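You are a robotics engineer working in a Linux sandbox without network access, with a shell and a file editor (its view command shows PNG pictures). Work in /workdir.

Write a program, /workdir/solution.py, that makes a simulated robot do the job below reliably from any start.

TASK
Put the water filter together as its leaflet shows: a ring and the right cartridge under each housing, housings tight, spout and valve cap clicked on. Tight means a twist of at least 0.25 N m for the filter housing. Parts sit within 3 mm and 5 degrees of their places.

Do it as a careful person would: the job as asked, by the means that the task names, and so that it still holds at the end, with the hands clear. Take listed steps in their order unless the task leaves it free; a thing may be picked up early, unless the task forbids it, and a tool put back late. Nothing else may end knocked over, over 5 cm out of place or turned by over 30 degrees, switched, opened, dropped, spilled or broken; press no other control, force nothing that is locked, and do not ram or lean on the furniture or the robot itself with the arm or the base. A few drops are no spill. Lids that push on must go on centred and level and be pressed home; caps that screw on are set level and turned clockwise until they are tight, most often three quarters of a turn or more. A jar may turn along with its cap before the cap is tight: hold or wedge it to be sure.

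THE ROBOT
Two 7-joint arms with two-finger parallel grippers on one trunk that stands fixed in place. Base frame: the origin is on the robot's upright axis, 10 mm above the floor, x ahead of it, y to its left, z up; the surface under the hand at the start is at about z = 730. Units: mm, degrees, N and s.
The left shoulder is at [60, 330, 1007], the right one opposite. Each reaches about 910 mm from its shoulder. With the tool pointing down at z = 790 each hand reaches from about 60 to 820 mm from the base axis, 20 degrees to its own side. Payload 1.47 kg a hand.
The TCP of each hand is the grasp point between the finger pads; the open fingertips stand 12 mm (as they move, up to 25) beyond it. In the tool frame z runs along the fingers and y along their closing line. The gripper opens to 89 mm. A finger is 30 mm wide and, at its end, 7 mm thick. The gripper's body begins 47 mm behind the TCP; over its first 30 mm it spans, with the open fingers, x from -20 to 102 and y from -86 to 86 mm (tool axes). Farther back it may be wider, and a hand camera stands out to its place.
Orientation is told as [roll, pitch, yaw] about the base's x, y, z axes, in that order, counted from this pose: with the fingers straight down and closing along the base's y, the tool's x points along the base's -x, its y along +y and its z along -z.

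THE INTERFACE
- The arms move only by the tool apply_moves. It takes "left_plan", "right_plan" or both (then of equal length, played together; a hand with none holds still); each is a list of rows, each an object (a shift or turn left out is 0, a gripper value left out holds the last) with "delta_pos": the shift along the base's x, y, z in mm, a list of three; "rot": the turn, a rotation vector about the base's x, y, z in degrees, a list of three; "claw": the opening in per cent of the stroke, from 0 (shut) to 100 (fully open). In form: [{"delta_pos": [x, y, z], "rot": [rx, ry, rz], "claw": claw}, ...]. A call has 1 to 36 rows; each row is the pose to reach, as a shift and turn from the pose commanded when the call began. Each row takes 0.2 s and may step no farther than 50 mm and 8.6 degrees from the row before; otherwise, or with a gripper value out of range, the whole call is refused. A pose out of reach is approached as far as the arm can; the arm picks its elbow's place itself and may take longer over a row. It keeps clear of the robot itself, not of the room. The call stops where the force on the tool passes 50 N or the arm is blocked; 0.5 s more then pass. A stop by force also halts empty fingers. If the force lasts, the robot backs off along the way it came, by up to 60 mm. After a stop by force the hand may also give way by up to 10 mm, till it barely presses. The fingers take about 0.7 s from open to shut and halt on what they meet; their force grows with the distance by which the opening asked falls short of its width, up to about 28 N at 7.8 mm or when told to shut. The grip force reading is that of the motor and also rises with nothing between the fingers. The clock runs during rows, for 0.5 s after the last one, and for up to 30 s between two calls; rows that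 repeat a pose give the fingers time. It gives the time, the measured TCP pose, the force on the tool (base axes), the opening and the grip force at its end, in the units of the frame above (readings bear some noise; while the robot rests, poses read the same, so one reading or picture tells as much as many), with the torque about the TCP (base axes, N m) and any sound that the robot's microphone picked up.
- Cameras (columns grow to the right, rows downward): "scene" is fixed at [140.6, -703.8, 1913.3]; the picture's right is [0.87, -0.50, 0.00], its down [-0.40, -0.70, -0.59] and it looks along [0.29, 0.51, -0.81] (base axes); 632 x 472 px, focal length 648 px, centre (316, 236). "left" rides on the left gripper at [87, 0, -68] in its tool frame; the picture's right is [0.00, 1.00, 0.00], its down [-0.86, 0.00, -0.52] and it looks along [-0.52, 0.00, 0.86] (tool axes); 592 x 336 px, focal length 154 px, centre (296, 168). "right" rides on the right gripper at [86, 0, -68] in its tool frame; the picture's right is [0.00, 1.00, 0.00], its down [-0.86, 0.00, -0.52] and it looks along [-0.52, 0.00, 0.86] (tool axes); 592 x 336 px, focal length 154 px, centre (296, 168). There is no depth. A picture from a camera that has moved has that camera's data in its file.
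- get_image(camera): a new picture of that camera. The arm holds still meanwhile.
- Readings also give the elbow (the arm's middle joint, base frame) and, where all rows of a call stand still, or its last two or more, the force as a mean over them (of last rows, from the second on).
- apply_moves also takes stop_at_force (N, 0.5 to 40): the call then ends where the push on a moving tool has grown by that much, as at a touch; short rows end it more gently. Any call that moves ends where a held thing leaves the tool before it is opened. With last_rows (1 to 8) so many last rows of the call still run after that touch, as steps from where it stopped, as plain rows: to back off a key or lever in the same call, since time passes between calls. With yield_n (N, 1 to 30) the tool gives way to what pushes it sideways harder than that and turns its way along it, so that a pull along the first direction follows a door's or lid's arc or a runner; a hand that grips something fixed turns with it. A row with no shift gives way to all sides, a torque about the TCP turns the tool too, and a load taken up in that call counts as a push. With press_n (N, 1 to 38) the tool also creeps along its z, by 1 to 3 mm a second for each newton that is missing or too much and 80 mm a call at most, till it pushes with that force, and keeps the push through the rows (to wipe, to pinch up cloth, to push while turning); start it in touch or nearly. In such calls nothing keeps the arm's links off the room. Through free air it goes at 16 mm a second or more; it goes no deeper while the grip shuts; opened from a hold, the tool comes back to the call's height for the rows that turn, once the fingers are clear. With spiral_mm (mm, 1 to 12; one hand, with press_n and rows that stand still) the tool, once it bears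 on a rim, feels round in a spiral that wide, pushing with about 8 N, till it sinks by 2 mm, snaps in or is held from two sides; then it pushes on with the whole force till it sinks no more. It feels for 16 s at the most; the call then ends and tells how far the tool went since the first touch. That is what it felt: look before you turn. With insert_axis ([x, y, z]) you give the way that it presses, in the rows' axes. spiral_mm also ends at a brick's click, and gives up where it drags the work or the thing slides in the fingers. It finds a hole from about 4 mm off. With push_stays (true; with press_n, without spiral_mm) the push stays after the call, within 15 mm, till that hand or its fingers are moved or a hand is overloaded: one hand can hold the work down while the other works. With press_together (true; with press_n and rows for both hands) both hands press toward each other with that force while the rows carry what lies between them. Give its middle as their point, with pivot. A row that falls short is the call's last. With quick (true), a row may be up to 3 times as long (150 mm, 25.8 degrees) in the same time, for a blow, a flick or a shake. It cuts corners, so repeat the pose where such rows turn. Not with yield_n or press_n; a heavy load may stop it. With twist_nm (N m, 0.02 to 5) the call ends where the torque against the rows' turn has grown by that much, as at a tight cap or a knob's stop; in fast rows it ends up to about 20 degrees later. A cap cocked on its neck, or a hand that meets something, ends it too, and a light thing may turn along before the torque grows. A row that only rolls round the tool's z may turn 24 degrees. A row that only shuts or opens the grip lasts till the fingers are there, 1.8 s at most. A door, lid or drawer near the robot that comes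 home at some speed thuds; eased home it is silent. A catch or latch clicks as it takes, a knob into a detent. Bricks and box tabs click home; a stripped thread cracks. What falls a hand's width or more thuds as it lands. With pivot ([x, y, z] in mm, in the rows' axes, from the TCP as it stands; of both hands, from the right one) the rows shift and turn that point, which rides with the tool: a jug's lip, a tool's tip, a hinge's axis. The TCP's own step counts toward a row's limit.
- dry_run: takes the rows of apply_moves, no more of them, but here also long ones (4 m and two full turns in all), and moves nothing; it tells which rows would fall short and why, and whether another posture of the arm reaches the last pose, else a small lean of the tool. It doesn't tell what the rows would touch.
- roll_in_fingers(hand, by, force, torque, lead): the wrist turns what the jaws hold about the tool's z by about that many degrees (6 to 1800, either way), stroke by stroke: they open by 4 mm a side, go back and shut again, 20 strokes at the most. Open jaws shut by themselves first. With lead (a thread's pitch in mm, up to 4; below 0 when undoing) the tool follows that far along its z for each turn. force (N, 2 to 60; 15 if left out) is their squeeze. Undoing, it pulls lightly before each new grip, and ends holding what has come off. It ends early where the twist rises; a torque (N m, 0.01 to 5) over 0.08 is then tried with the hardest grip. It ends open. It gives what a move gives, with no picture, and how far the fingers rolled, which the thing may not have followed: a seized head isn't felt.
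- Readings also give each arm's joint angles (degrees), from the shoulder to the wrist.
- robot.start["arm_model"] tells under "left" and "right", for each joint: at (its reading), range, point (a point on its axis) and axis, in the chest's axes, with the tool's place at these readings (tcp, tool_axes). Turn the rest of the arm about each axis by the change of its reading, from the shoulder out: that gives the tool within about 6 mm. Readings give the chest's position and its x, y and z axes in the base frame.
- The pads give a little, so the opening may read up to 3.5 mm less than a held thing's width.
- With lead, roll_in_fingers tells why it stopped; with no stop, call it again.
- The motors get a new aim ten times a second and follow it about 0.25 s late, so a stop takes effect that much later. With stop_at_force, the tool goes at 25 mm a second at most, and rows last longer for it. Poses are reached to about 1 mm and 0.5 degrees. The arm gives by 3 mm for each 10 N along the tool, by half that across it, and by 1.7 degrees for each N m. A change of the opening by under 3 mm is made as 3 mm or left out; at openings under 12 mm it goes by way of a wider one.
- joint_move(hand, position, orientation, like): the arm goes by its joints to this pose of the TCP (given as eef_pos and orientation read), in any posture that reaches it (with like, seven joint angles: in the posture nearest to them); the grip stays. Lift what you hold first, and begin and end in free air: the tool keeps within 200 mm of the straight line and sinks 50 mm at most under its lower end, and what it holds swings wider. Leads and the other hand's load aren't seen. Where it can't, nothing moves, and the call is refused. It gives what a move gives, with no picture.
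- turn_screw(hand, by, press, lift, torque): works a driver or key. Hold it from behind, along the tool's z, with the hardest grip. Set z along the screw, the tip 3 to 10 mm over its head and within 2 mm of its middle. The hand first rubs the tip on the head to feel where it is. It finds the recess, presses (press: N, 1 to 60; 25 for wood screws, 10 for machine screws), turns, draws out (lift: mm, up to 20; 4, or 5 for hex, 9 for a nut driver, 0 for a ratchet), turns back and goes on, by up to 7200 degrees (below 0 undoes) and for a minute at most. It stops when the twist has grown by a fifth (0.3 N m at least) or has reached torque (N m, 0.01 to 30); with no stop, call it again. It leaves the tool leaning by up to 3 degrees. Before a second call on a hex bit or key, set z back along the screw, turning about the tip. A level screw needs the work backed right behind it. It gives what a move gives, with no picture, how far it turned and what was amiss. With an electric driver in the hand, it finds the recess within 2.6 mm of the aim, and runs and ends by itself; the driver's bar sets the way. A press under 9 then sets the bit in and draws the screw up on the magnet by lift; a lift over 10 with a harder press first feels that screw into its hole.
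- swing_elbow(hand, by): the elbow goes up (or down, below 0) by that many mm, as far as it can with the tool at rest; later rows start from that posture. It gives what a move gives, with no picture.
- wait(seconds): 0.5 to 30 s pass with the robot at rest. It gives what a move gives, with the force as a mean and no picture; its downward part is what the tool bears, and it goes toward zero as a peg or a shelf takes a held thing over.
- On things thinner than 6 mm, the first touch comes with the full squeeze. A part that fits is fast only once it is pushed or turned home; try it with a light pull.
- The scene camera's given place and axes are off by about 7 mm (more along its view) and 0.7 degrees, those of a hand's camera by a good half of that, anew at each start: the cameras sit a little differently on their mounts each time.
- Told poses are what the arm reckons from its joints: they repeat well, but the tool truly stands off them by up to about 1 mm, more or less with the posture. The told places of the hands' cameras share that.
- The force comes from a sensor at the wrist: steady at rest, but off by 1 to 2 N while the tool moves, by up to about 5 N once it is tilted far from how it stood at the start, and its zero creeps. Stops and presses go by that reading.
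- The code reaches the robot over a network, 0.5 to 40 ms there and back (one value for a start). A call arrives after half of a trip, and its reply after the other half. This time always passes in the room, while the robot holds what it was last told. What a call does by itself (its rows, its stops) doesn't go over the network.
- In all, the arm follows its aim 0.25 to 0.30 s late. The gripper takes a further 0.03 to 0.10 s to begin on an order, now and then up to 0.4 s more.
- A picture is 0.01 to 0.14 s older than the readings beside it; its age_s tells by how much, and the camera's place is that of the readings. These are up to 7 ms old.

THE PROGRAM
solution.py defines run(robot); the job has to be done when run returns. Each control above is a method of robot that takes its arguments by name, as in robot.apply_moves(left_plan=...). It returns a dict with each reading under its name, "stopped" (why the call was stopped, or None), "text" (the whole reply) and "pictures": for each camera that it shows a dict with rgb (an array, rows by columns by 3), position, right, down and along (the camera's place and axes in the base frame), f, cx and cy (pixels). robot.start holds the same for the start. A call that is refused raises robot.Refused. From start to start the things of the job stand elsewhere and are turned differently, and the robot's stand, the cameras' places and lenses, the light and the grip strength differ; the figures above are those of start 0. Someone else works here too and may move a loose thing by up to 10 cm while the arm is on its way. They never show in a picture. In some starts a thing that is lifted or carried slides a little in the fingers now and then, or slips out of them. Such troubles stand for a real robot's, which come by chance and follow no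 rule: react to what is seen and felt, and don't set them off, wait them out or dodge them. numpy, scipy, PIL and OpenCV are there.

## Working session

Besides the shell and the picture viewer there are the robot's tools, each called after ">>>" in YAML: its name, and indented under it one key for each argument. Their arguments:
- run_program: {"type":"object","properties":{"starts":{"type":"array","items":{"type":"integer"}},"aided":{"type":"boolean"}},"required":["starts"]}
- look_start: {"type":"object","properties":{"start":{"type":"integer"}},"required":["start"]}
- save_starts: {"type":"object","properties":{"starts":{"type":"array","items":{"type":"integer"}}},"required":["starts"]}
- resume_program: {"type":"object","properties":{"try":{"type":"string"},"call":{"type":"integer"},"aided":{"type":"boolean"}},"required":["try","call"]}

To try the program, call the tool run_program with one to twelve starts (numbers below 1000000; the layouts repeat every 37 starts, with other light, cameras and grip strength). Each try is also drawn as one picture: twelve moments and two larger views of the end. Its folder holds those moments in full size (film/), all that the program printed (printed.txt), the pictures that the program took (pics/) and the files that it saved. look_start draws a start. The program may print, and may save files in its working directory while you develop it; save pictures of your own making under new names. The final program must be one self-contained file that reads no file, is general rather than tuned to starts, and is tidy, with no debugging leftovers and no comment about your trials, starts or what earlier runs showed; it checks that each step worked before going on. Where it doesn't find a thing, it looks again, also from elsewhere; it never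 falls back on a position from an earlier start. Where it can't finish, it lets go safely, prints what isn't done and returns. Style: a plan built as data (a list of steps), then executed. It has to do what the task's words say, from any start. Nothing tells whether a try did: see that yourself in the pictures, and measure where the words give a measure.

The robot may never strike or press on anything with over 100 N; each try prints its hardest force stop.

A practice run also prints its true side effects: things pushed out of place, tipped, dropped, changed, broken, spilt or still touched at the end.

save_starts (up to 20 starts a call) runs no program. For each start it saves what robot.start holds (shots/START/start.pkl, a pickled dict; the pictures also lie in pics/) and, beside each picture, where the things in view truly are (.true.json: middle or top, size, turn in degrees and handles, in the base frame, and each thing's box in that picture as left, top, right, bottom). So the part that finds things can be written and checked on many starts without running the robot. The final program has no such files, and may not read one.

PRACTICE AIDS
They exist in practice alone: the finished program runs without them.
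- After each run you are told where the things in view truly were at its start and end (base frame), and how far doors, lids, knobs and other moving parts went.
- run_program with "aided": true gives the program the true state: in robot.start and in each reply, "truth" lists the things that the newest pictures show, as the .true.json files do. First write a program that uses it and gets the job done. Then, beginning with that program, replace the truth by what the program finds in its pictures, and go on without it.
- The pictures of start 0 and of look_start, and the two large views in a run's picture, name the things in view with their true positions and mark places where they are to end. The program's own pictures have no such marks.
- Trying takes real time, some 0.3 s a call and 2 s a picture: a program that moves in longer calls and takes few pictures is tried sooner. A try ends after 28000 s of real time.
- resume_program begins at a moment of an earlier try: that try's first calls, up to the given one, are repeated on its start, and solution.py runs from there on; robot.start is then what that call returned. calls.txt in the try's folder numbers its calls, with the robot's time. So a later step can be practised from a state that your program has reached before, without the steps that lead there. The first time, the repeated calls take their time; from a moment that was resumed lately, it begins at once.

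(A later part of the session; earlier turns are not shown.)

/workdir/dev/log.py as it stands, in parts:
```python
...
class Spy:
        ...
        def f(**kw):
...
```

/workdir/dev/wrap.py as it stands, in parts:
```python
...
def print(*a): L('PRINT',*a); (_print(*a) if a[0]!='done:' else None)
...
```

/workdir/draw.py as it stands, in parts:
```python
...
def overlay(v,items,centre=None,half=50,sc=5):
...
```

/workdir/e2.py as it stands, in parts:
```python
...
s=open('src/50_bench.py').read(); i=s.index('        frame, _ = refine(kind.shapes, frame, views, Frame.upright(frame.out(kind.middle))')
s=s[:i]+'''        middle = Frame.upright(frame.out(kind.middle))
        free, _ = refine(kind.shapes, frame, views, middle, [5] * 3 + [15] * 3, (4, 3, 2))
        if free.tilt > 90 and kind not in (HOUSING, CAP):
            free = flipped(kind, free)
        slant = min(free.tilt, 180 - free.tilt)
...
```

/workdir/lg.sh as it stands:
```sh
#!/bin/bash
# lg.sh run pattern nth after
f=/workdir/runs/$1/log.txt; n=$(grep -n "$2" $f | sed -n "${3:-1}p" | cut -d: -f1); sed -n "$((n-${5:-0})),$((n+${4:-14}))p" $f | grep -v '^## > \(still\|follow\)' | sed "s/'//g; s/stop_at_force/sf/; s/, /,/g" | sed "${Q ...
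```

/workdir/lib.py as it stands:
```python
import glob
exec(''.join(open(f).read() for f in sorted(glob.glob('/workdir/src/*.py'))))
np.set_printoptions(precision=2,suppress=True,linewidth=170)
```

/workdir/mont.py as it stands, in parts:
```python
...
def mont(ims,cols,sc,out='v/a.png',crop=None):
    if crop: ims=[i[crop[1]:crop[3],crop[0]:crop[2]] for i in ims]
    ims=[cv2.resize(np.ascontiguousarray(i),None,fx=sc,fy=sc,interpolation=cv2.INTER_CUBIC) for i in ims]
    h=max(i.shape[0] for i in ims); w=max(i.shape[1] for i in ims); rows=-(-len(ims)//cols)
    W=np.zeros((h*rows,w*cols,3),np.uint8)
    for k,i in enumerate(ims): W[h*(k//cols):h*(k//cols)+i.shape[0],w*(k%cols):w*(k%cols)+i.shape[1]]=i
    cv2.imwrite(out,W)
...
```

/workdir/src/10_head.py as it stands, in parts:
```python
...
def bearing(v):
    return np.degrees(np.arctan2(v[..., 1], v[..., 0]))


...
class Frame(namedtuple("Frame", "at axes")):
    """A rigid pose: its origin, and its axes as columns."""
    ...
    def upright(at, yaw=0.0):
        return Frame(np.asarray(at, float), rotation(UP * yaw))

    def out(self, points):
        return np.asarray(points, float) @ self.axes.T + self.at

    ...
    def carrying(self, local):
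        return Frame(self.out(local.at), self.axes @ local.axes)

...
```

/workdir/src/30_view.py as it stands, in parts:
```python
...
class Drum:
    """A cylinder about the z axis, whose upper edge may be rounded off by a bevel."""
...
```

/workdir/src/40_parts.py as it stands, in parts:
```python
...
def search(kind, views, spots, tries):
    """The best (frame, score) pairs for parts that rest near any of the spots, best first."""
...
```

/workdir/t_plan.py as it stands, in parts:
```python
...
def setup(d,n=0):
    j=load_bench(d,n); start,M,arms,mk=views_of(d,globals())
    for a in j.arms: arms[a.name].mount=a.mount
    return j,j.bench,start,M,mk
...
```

View /workdir/v/a.png

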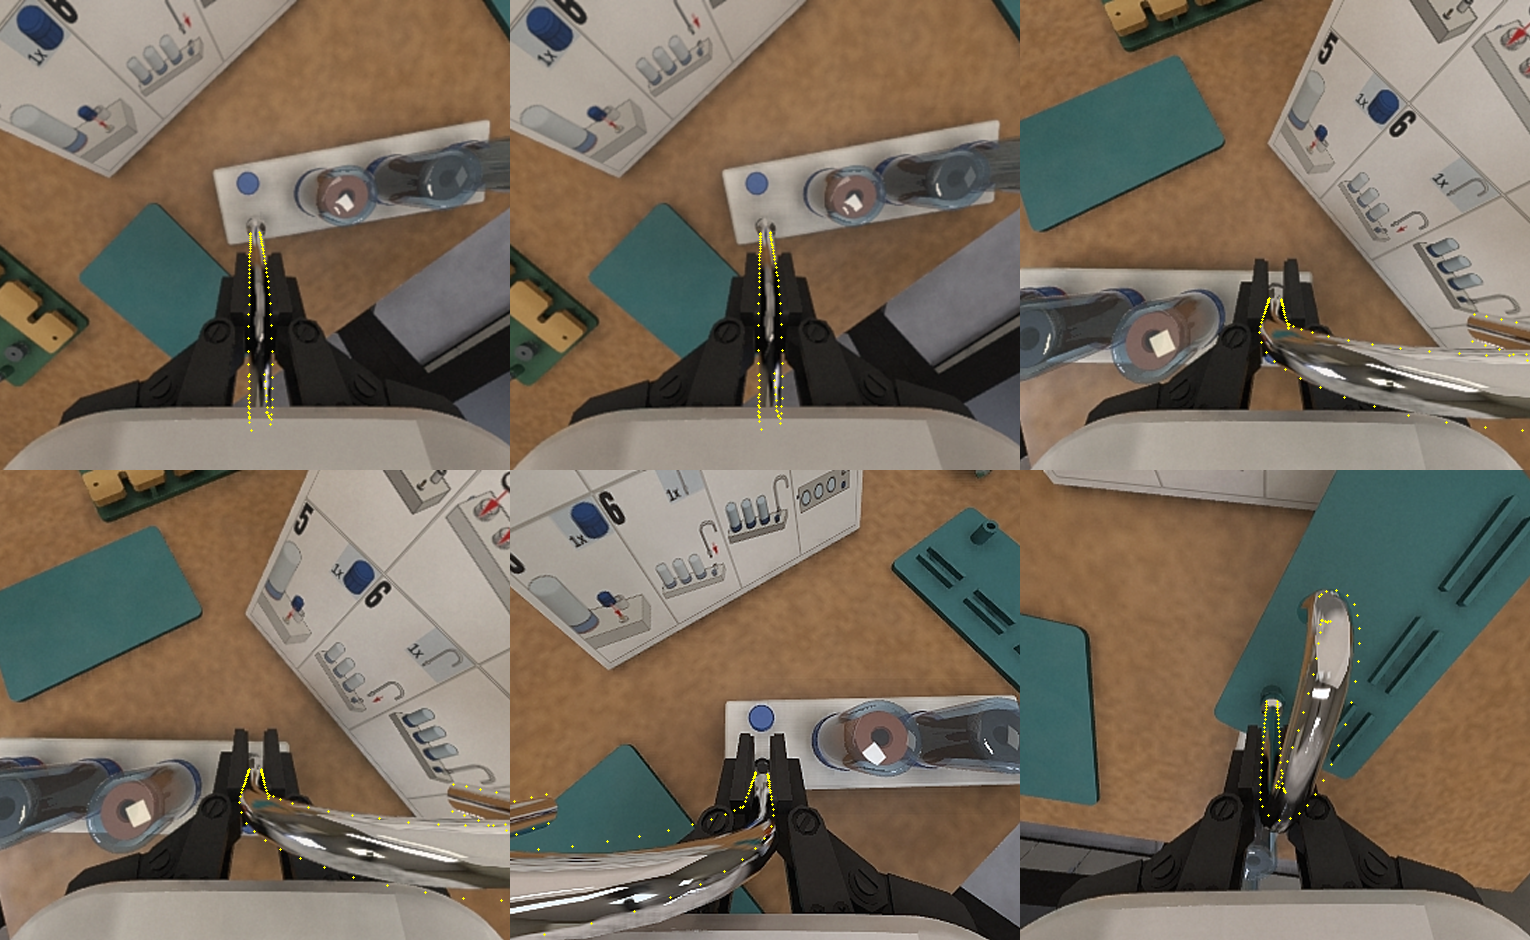

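```bash
cd /workdir && cat > t_ms.py <<'E'
from lib import *; import re,sys
for d in sys.argv[1:]:
    on=False; o=[]
    for l in open(f'runs/{d}/log.txt'):
        q=re.search(r'-> (\[.*?\]) (\[.*?\]) F',l)
        if q: tool=Frame(np.array(eval(q[1])),Rotation.from_euler('xyz',eval(q[2]),degrees=True).as_matrix()@np.diag([-1.,1,-1]))
        if '> pick' in l: on='spout' in l
        if '< follow_base' in l:
            m=re.search(r"array\((\[.*?\])\), '([-\d.]+)', 'share ([\d.]+)",l); s=Frame.upright(eval(m[1]),float(m[2])).out([168.7-34,26,0])
            if on: o.append('sock(%.1f,%.1f|%s)'%(*s[:2],m[3]))
            else: pre=s
        if on and '< pick' in l: held=np.array(eval(re.search(r'array\((\[.*?\])',l)[1])); o.append('\nPICK foot(%.1f,%.1f)'%tuple(tool.out(held)[:2]))
        if on and '< sight' in l: o.append('turn%.0f'%(bearing(tool.axes[:,1])+90))
        if on and '> sink' in l: f=tool.out(held)
        if on and '< sink' in l: o.append('%.0f,%.0f:%s'%(*f[:2],l.split('foot ')[1][:2]))
        if on and 'is_socketed True' in l: o.append('IN(%.1f,%.1f)'%tuple(tool.out(held)[:2]))
    print(d,'before',pre[:2],*o)
E
python t_ms.py 028_start84 028_start92 028_start94; W=200 Q=' ' ./lg.sh 028_start83 '> pick spout' 1 18 0 | tail -11
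```

```text
028_start84 before [665.61  -7.88] 
PICK foot(794.5,-499.6) turn-40 sock(664.5,-10.1|0.99) 665,-10:53 turn-40 sock(664.4,-9.9|0.99) 664,-10:49 663,-8:49 661,-7:49 666,-12:49 659,-5:50 658,-3:34 IN(657.2,-3.8) 
PICK foot(661.7,-9.3) turn-8 sock(665.6,-8.9|1.00) 666,-9:54 turn-8 sock(665.5,-8.5|0.96) 665,-9:38 IN(664.5,-8.5) 
PICK foot(664.3,-8.8) turn60 sock(664.0,-9.5|1.04) 664,-10:55 turn60 sock(663.8,-10.0|1.04) 664,-9:56 664,-7:55 666,-5:55 663,-12:36 668,-3:55 669,-3:54 671,1:54 661,-15:35 671,3:37 IN(671.1,3.6)
028_start92 before [760.52 -39.89] 
PICK foot(714.3,-400.4) turn59 sock(763.8,-41.4|0.94) 764,-40:52 turn59 sock(763.1,-41.5|0.94) 763,-42:49 762,-44:50 765,-39:50 760,-44:49 766,-38:49 759,-47:49 767,-34:49 758,-49:49 768,-35:49 756,-52:49 769,-31:49 755,-54:48 760,-40:33 IN(760.5,-40.2) 
PICK foot(763.6,-41.4) turn-32 sock(760.7,-38.4|0.94) 761,-38:53 turn-32 sock(760.0,-37.9|0.94) 759,-37:49 761,-41:35 IN(762.8,-38.9)
028_start94 before [694.77   5.07] 
PICK foot(662.3,-452.7) turn-50 sock(694.4,5.9|1.00) 695,6:53 turn-49 sock(694.9,6.2|0.82) 695,6:50 694,8:49 696,5:51 692,10:33 698,3:51 690,12:33 699,0:33 688,13:32 701,-0:32 688,14:32 702,-3:52 685,17:32 696,7:32 693,5:32 695,9:33 692,6:33 698,7:32 695,4:33 694,11:33 691,8:32 turn30 
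PICK foot(487.1,-48.7) turn30 
PICK foot(698.2,-173.1) turn30 
PICK foot(737.4,-130.5) turn30 
PICK foot(736.8,-130.2) turn30 
PICK foot(736.3,-129.0) turn30 
PICK foot(736.6,-128.0) turn30 
PICK foot(733.0,-127.4) turn60 
PICK foot(765.3,-151.8) turn60 
PICK foot(762.4,-154.9) turn60 
PICK foot(679.2,-126.8) turn60 
PICK foot(754.3,-155.0) turn60
267 t678 r 1  -> [662.4,-489.2,863.8] [-0.2,10.0,13.5] F[1.1,-1.1,0.5] Tz-0.01 g10.4/28.0 q[10,50,-38,69,23,78,141] 
268 t680 r 7 {sf: 7.0} -> [663.1,-489.4,891.5] [-0.1,10.0,13.5] F[-0.7,-0.1,-4.7] Tz0.0 g10.4/27.8 q[9,49,-38,66,22,82,141] 
## < pick (([-22.3,  0. ,115. ]),([ 11.2,  0. ,-56.2]))
## > insert 
269 t686 r 31  -> [712.7,-176.5,943.2] [0.1,11.2,-169.5] F[-1.7,-0.6,-3.9] Tz-0.01 g10.0/28.4 q[16,32,-4,80,2,57,2] 
## > sight_load None
270 pic right #49
## < sight_load (([-22.3,  0. ,115. ]),([ 11.2,  0. ,-56.2]),,)
## PRINT spout clicked on: the base is not where it was
271 t688 r 6  -> [712.6,-176.4,983.3] [0.4,11.2,-169.4] F[-0.8,-0.3,-4.7] Tz0.0 g10.0/27.9 q[16,32,-4,74,1,63,2] 
## > put_aside 
```

```bash
cd /workdir && export OMP_NUM_THREADS=1 && cat > t_sh3.py <<'E'
from t_plan import *; from draw import *; from mont import mont
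ims=[]
for a in sys.argv[1:]:
    d,*ks=a.split(':'); j,b,start,M,mk=setup(d)
    ms=[m for m in M if 'held' in m and 'spout' in m['held'][0]]
    for k in ks:
        m=ms[int(k)]; v=mk(m); f=v.tool.carrying(Frame(*m['held'][1])); ims.append(overlay(v,[([Drum('grey',5,0,.1)],f)],f.at,32,6))
mont(ims,4,1)
E
python t_sh3.py 028_start94:0:1 028_start92:0:2 028_start84:0:2:4 028_start76:0; W=130 ./lg.sh 028_start94 '> pick spout' 1 40 0 | grep -v '^## >' | sed 's/ -> //; s/Tz[^ ]* //; s/\["*STOP.*/STOP/' | sed -n '6,32p'
```

```text
248 t634 r 2 [649.9,-514.8,900.4] [-0.1,41.6,-101.8] F[0.4,-0.1,0.8] g24.4/0.0 
249 t639 r 21 {sf: 4.0}[662.5,-451.9,828.7] [-0.1,42.1,-101.8] F[0.3,-0.2,0.7] g24.4/0.0 
250 t640 r 1 [662.4,-452.2,828.3] [0.5,42.2,-101.4] F[0.5,-0.1,0.4] g9.7/28.0 
251 t642 r 7 {sf: 7.0}[662.5,-452.1,856.3] [-0.1,42.1,-101.8] F[0.7,0.0,-0.1] g9.7/28.3 
## < pick (([-56.7,  0. , 61.8]),([ 38.8, -0. ,-42.1]))
252 t648 r 25 [688.4,0.3,998.2] [-0.2,42.9,130.1] F[0.2,-0.3,0.4] g9.7/27.7 
253 t650 r 5 [694.5,4.8,907.7] [0.2,42.5,130.4] F[0.4,0.1,0.6] g9.7/28.1 
254 pic right #44
## < sight_load (([-56.7,  0. , 61.8]),([ 38.8, -0. ,-42.1]),,)
## < follow_base (([ 611.3,-103.3, 764.4]),41.8,share 1.00,[])
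255 t652 r 7 {sf: 4.0}[694.3,6.6,879.5] [-0.2,42.8,130.1] F[0.4,-0.1,0.4] g9.7/27.8 
256 t653 r 1 {sf: 4.0}[694.2,5.7,876.0] [-0.3,42.8,130.0] F[0.6,-0.1,0.3] g9.7/27.7 
257 t654 r 9 {sf: 4.0}[694.2,5.8,874.1] [0.3,42.5,130.4] F[0.1,0.0,1.5] g9.7/27.7 STOP
258 t655 r 2 [694.2,5.8,874.1] [0.3,42.5,130.4] F[-0.5,-0.3,3.5] g9.7/27.5 
259 t656 r 2 [694.3,5.9,874.1] [0.3,42.5,130.4] F[-1.6,-0.6,7.1] g9.7/28.4 
260 t657 r 2 [694.1,5.9,874.2] [0.1,42.6,130.3] F[-0.5,-0.8,6.7] g9.7/28.1 
261 t658 r 2 [694.0,5.8,874.2] [0.0,42.6,130.2] F[0.5,-0.3,4.3] g9.7/27.8 
262 t658 r 2 [693.2,5.7,874.3] [0.1,42.6,130.3] F[1.2,-0.3,3.1] g9.7/27.7 
263 t659 r 2 [692.9,5.2,874.2] [0.3,42.4,130.4] F[-0.4,0.1,2.7] g9.7/27.1 
## < sink (np.False_,foot 53.9)
264 t660 r 2 [693.2,5.2,878.8] [0.3,42.5,130.4] F[0.3,0.2,0.5] g9.7/27.6 
265 t662 r 5 [694.5,6.0,923.7] [-0.1,42.8,130.1] F[0.4,-0.1,0.5] g9.7/27.9 
266 t663 r 2 [694.1,6.3,908.1] [-0.1,42.8,130.6] F[0.6,0.1,0.3] g9.7/27.8 
267 pic right #45
## < sight_load (([-56.7,  0. , 61.8]),([ 38.8, -0. ,-42.1]),,)
## < follow_base (([ 611.8,-103. , 764.4]),41.8,share 0.82,[])
268 t664 r 2 [703.1,13.0,907.9] [0.4,42.4,130.5] F[0.7,-0.1,0.3] g9.7/27.8 
```

View /workdir/v/a.png

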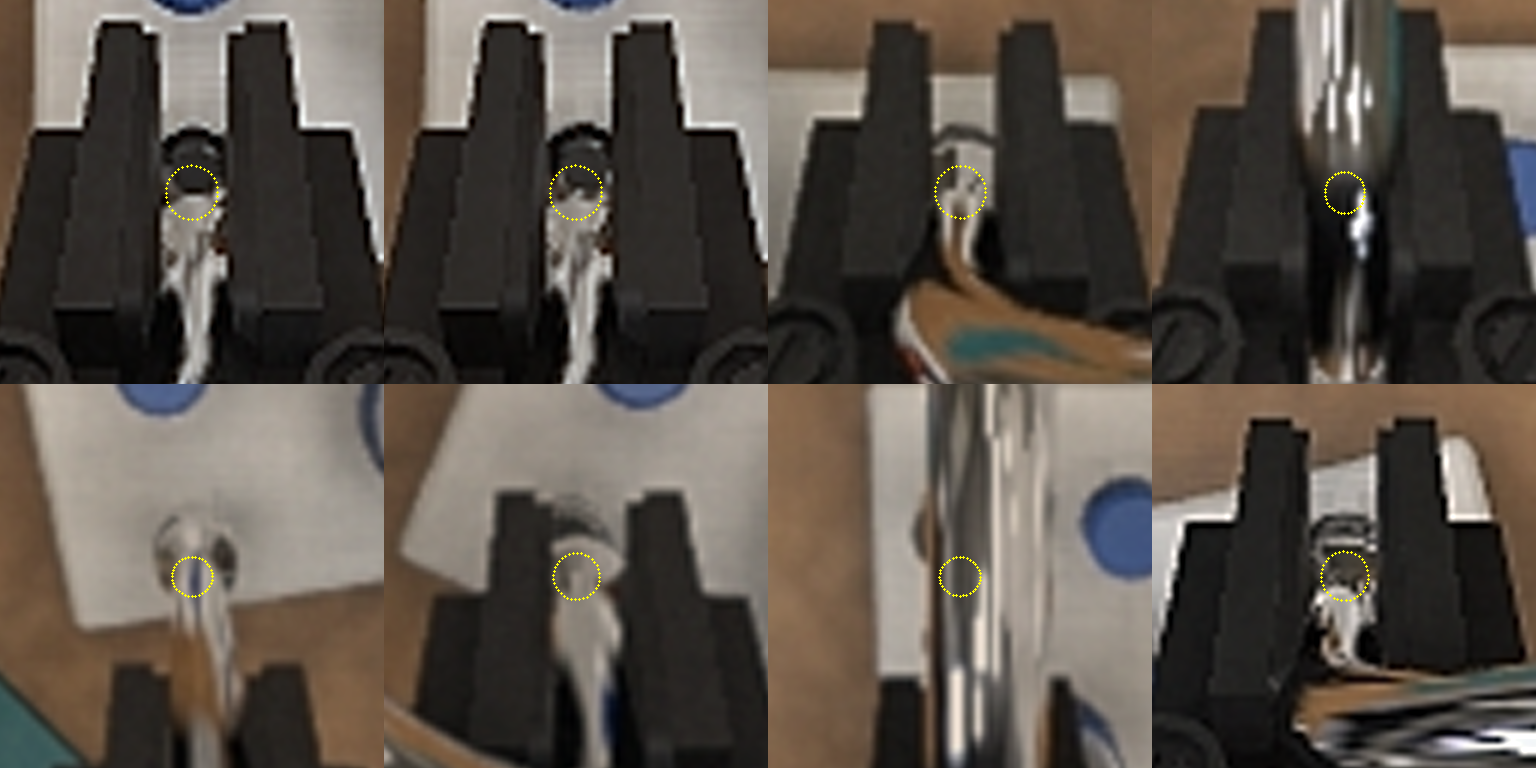

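```bash
cd /workdir && wc -l src/*.py && cat src/10_head.py src/20_arm.py
```

```text
   129 src/10_head.py
   250 src/20_arm.py
   341 src/30_view.py
   182 src/40_parts.py
   239 src/50_bench.py
   338 src/60_plan.py
   577 src/70_job.py
  2056 total
"""Assemble the three-stage water filter as its leaflet shows.

The hand cameras are calibrated on the outlines of the filter base and the two boards, and every
part is located by fitting its outline.  PLAN lists the leaflet's steps.  Each step is a loop of
look, carry, fasten and check, so a part that lies down, is out of one hand's reach, has been
moved or has slipped is simply taken up again from where it is seen.

Units: mm, degrees, N and N m, in the robot's base frame unless a name says otherwise.
"""
from collections import namedtuple
from copy import copy
from functools import cache, cached_property
from itertools import product

import cv2
import numpy as np
from scipy import ndimage
from scipy.optimize import least_squares
from scipy.spatial.transform import Rotation


class Trouble(Exception):
    """An action did not work out."""


class Lost(Trouble):
    """The bench is no longer as it was last seen."""


class Balked(Trouble):
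    """An arm could not go where it was sent."""


UPSETS = (Trouble, ValueError)  # a fit that has nothing to work on raises the latter


# ---------------------------------------------------------------- geometry

UP = np.array([0.0, 0.0, 1.0])


def unit(v):
    return v / np.maximum(np.linalg.norm(v, axis=-1, keepdims=True), 1e-9)


def wrap(angle):
    return (angle + 180.0) % 360.0 - 180.0


def bearing(v):
    return np.degrees(np.arctan2(v[..., 1], v[..., 0]))


def toward(angle):
    """The level unit vector(s) with that bearing."""
    a = np.radians(angle)
    return np.array([np.cos(a), np.sin(a), 0 * a]).T


def rotation(vector):
    return Rotation.from_rotvec(np.asarray(vector, float), degrees=True).as_matrix()


def flat_distance(a, b):
    return np.linalg.norm((a - b)[..., :2], axis=-1)


def ramp(x, zero, one):
    return np.clip((x - zero) / (one - zero), 0.0, 1.0)


class Frame(namedtuple("Frame", "at axes")):
    """A rigid pose: its origin, and its axes as columns."""

    @staticmethod
    def upright(at, yaw=0.0):
        return Frame(np.asarray(at, float), rotation(UP * yaw))

    def out(self, points):
        return np.asarray(points, float) @ self.axes.T + self.at

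    def into(self, points):
        return (points - self.at) @ self.axes

    def carrying(self, local):
        return Frame(self.out(local.at), self.axes @ local.axes)

    def seen_from(self, other):
        return Frame(other.into(self.at), np.linalg.solve(other.axes, self.axes))

    def nudged(self, change):
        """Shifted by change[:3] and turned about its origin by change[3:]."""
        return Frame(self.at + change[:3], rotation(change[3:]) @ self.axes)

    def shifted(self, shift):
        return Frame(self.at + shift, self.axes)

    @property
    def axis(self):
        return self.axes[:, 2]

    @property
    def yaw(self):
        return float(bearing(self.axes[:, 0]))

    @property
    def tilt(self):
        return float(np.degrees(np.arccos(np.clip(self.axes[2, 2], -1, 1))))


class Pose(namedtuple("Pose", "at turn lean")):
    """A tool pose whose closing line is level.

    turn is the bearing of the camera's side; a positive lean points the fingers to that side.
    """

    @property
    def frame(self):
        side, a = toward(self.turn), np.radians(self.lean)
        x, z = side * np.cos(a) + UP * np.sin(a), side * np.sin(a) - UP * np.cos(a)
        return Frame(self.at, np.column_stack([x, toward(self.turn - 90.0), z]))

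    def shifted(self, shift):
        return Pose(self.at + shift, self.turn, self.lean)

    def at_height(self, z):
        return self.shifted(UP * (z - self.at[2]))


# ---------------------------------------------------------------- the arms

FULL_GAP = 88.8
LOOK_DOWN = 31.0            # the lean at which a hand's camera looks straight down
UPPER_ARM, FOREARM, WRIST_OFFSET, TOOL_LENGTH = 297.6, 351.1, 76.0, 247.0
FOREARM_CRANK = 12.75       # the angle between the forearm's axis and the line from elbow to wrist
MAX_ROWS = 36

# The arm's bearing, the wrist's room outward and inward, the wrist's two angles, and the forearm's two ends.
Posture = namedtuple("Posture", "heading far near bend roll wrist elbow")


def tip_length(gap):
    """How far the fingertips stand beyond the TCP: they swing on 55 mm links."""
    return np.sqrt(55.0 ** 2 - (gap / 2 - 8.9) ** 2) - 30.0


def hand_boxes(gap):
    """The hand as boxes (x, y and z ranges) in the tool frame; the fingers come first."""
    half, tip = gap / 2, tip_length(gap)
    finger = [((-15, 15), (half, half + 8), (tip - 18, tip)),
              ((-15, 15), (half, half + 14), (tip - 38, tip - 18)),
              ((-15, 15), (half + 2, half + 24), (tip - 52, tip - 38)),
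              ((-15, 15), (half / 2 + 8, half + 38), (-85, tip - 52))]
    boxes = [(x, sorted(side * np.array(y)), z) for x, y, z in finger for side in (1, -1)]
    knuckles = 68 + 0.4 * half
    return np.array(boxes + [((-22, 22), (-50, 50), (-75, -46)),
                             ((-15, 15), (half / 2 + 20, knuckles), (-85, -40)),
                             ((-15, 15), (-knuckles, -half / 2 - 20), (-85, -40)),
                             ((-60, 38), (-25, 25), (-125, -73)),
                             ((-38, 38), (-52, 52), (-150, -75)),
                             ((-42, 42), (-60, 60), (-180, -150)),
                             ((-50, 50), (-55, 55), (-290, -180)),
                             ((68, 103), (-14, 14), (-90, -48))], float)


def box_corners(boxes):
    return boxes[:, range(3), list(product((0, 1), repeat=3))]


class Arm:
    """One arm with its gripper and camera."""

    def __init__(self, link, name):
        self.link, self.name = link, name
        self.side = 1.0 if name == "left" else -1.0
        start = link.robot.start
        chest = Frame(np.array(start["chest position"]), np.array(start["chest axes"]).T)
        self.shoulder = chest.out(start["arm_model"][name]["point"][0])
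        self.mount = np.zeros(6)    # the camera's error of place and turn, in its own axes
        self.casts = []             # the bench's hue in each of its pictures
        self.idle = np.zeros(3)     # the force that was last read in free air
        self.balked = []            # the poses that it has failed to get to
        self.parked = True

    def read(self, what):
        return np.array(self.link.last[f"{self.name}_{what}"], float)

    @property
    def gap(self):
        return float(self.read("finger_gap"))

    @property
    def push(self):
        return self.read("force") - self.idle

    @property
    def has_leant(self):
        return "leant on" in self.link.last["text"]

    @property
    def frame(self):
        turned = Rotation.from_euler("xyz", self.read("orientation"), degrees=True).as_matrix()
        return Frame(self.read("eef_pos"), turned @ np.diag([-1.0, 1.0, -1.0]))

    @property
    def pose(self):
        at, axes = self.frame
        return Pose(at, float(bearing(axes[:, 1])) + 90.0,
                    float(np.degrees(np.arctan2(axes[2, 0], -axes[2, 2]))))

    def posture(self, pose):
        """How the arm stands at a pose when its elbow is up."""
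        x, y, along = pose.frame.axes.T
        hub = pose.at - TOOL_LENGTH * along - self.shoulder
        forearm = toward(bearing(hub))
        for _ in range(3):
            offset = unit(forearm - along * (forearm @ along))
            wrist = hub - WRIST_OFFSET * offset
            span, outward = np.linalg.norm(wrist), toward(bearing(wrist))
            cosine = (FOREARM ** 2 + span ** 2 - UPPER_ARM ** 2) / (2 * FOREARM * span)
            slope = np.arcsin(wrist[2] / span) - np.arccos(np.clip(cosine, -1, 1))
            rise = slope - np.radians(FOREARM_CRANK)
            bend = 90 + np.degrees(rise - np.arctan2(along @ outward, -along[2]))
            if bend > 5:
                forearm = outward * np.cos(rise) + UP * np.sin(rise)
        elbow = wrist - FOREARM * (outward * np.cos(slope) + UP * np.sin(slope))
        return Posture(bearing(wrist), UPPER_ARM + FOREARM - span, wrist @ outward - 140, bend,
                       np.degrees(np.arctan2(offset @ y, offset @ x)), self.shoulder + wrist, self.shoulder + elbow)

    def slack(self, pose):
        """How far a pose is within the arm's reach and the wrist's range, and clear of the other arm."""
        _, far, near, bend, roll, *_ = self.posture(pose)
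        ends = pose.frame.out([(0, 0, 0), (0, 0, -TOOL_LENGTH)])
        apart = ((ends - self.park_pose().at * [1, -1, 1]) @ toward(60.0 * self.side)).min()
        return min(far - 6, near, 2 * (bend - 18), 155 - bend, 0.7 * (155 - abs(roll)), apart - 230)

    def eased(self, pose):
        """A pose close by that neither stretches the arm out nor straightens the wrist."""
        for _ in range(40):
            heading, far, near, bend, *_ = self.posture(pose)
            if (bend < 15 or near < -20) and abs(pose.lean) > 2:
                pose = pose._replace(lean=pose.lean - 2 * np.sign(pose.lean))
            elif far < 4:
                pose = pose.shifted(-4 * toward(heading))
            else:
                break
        return pose

    def park_pose(self):
        at = self.shoulder + [310.0, 110.0 * self.side, 30.0]
        return Pose(at, 0.0, LOOK_DOWN - 6)

    def untangle(self):
        """Go up and to the parking place, with the elbow up and the wrist in the middle of its range."""
        pose = self.park_pose()
        if flat_distance(self.pose.at, pose.at) > 20:
            self.play(self.rows_to([self.eased(self.pose.at_height(pose.at[2] + 40))], 42.0, 7.5))
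        angles = Rotation.from_matrix(pose.frame.axes @ np.diag([-1.0, 1.0, -1.0]))
        swing = -self.side * float(self.posture(pose).heading)
        self.link.call("joint_move", hand=self.name, position=pose.at.tolist(),
                       orientation=angles.as_euler("xyz", degrees=True).tolist(),
                       like=[swing, -35, 0, 125, 0, 60, swing])

    def raise_elbow(self, allowed_sag):
        sag = float(self.posture(self.pose).elbow[2] - self.read("elbow")[2])
        if sag > allowed_sag:
            self.link.call("swing_elbow", hand=self.name, by=sag - allowed_sag / 5)

    def balk(self, pose, how):
        self.balked.append(pose)
        raise Balked(f"the {self.name} arm {how}")

    def misgivings(self, pose):
        """How often the arm has failed to get to a pose like this one."""
        return sum(flat_distance(pose.at, other.at) < 100 and abs(wrap(pose.turn - other.turn)) < 25
                   and abs(pose.lean - other.lean) < 15 for other in self.balked)

    def turn_between(self, start, end):
        """The turn from one pose to another that does not cross the end of the wrist's range."""
        before, after = self.posture(start), self.posture(end)
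        rough = after.heading + after.roll - before.heading - before.roll
        return rough + wrap(end.turn - start.turn - rough)

    def rows_to(self, poses, step, turn_step):
        origin, last = self.frame, self.pose
        askew = Rotation.from_matrix(last.frame.axes @ origin.axes.T).as_rotvec(degrees=True)
        count = int((np.linalg.norm(askew) + 6) // 7)
        rows = [{"rot": (askew * (i + 1) / count).tolist()} for i in range(count)]
        for pose in poses:
            shift, turn, lean = pose.at - last.at, self.turn_between(last, pose), pose.lean - last.lean
            size = max(np.linalg.norm(shift) / step, np.hypot(turn, lean) / turn_step)
            shares = list(np.arange(1, np.ceil(size) + 1) / max(np.ceil(size), 1)) or [1.0]
            if size > 1:
                shares.insert(-1, 1 - 0.25 / len(shares))
            for s in shares:
                at, axes = Pose(last.at + s * shift, last.turn + s * turn, last.lean + s * lean).frame
                spin = Rotation.from_matrix(axes @ origin.axes.T).as_rotvec(degrees=True)
                rows.append({"delta_pos": (at - origin.at).tolist(), "rot": spin.tolist()})
            last = pose
        return rows

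    def play(self, rows, **options):
        """Run rows of any number; tells whether something stopped them."""
        shift, turn = np.zeros(3), Rotation.identity()
        for i in range(0, len(rows), MAX_ROWS):
            plan = []
            for row in rows[i:i + MAX_ROWS]:
                at = np.array(row.get("delta_pos", np.zeros(3)))
                spin = Rotation.from_rotvec(row.get("rot", np.zeros(3)), degrees=True)
                plan.append({**row, "delta_pos": (at - shift).tolist(),
                             "rot": (spin * turn.inv()).as_rotvec(degrees=True).tolist()})
            if self.link.call("apply_moves", **{f"{self.name}_plan": plan}, **options)["stopped"]:
                return True
            shift, turn = at, spin
        return False

    def move(self, *poses, gap=None, step=42.0):
        """Move through free air."""
        for way in (poses, poses[-1:]):
            rows = self.rows_to(way, step, 7.5)
            rows.append(dict(rows[-1]))
            if gap is not None:
                rows[0]["claw"] = min(100.0, 100.0 * gap / FULL_GAP)
            stopped = self.play(rows) or self.has_leant or np.linalg.norm(self.push) > 7.5
            miss = np.linalg.norm(self.frame.at - poses[-1].at)
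            if stopped or miss < 3:
                break
        if stopped and "left the tool" in self.link.last["text"]:
            raise Trouble("the part has slipped out")
        if stopped or miss > 8:
            self.balk(poses[-1], "was stopped on its way" if stopped else "fell short")
        self.idle = self.read("force")

    def jog(self, shift):
        """A short, straight move that may begin or end in touch."""
        count = int(np.linalg.norm(shift) // 10) + 1
        return self.play([{"delta_pos": (shift * min(i / count, 1)).tolist()} for i in range(1, count + 2)])

    def bear_down(self, force, give=1.0):
        """Take one step toward pushing down with that force, giving way to the side; tells whether it is reached."""
        excess = (self.push - force * UP) * [give, give, 1]
        return np.linalg.norm(excess) < 2.5 or self.jog(np.clip(excess * [0.2, 0.2, 0.45], -2.5, 8))

    def relax(self):
        for _ in range(10):
            if self.bear_down(0):
                return

    def feel_to(self, pose, force, step=5.0):
        """Move slowly; tells whether the hand met that force on the way."""
        met = self.play(self.rows_to([pose], step, 4.0), stop_at_force=force)
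        if self.has_leant:
            self.balk(pose, "has touched something")
        return met

    def picture(self):
        return View(self, self.link.call("get_image", camera=self.name)["pictures"][self.name])

    def set_gap(self, gap):
        claw = float(np.clip(100.0 * gap / FULL_GAP, 0, 100))
        self.link.call("apply_moves", **{f"{self.name}_plan": [{"claw": claw}]})


class Link:
    """The way to the robot; it keeps the last readings and what has been heard."""

    def __init__(self, robot):
        self.robot, self.last, self.heard = robot, robot.start, ""

    def call(self, control, **arguments):
        try:
            reply = getattr(self.robot, control)(**arguments)
        except self.robot.Refused as refusal:
            raise Trouble(f"{control} was refused: {refusal}") from refusal
        self.last = {**self.last, **reply}
        self.heard += " ".join(line for line in reply["text"].splitlines() if line.startswith("heard"))
        return reply
```

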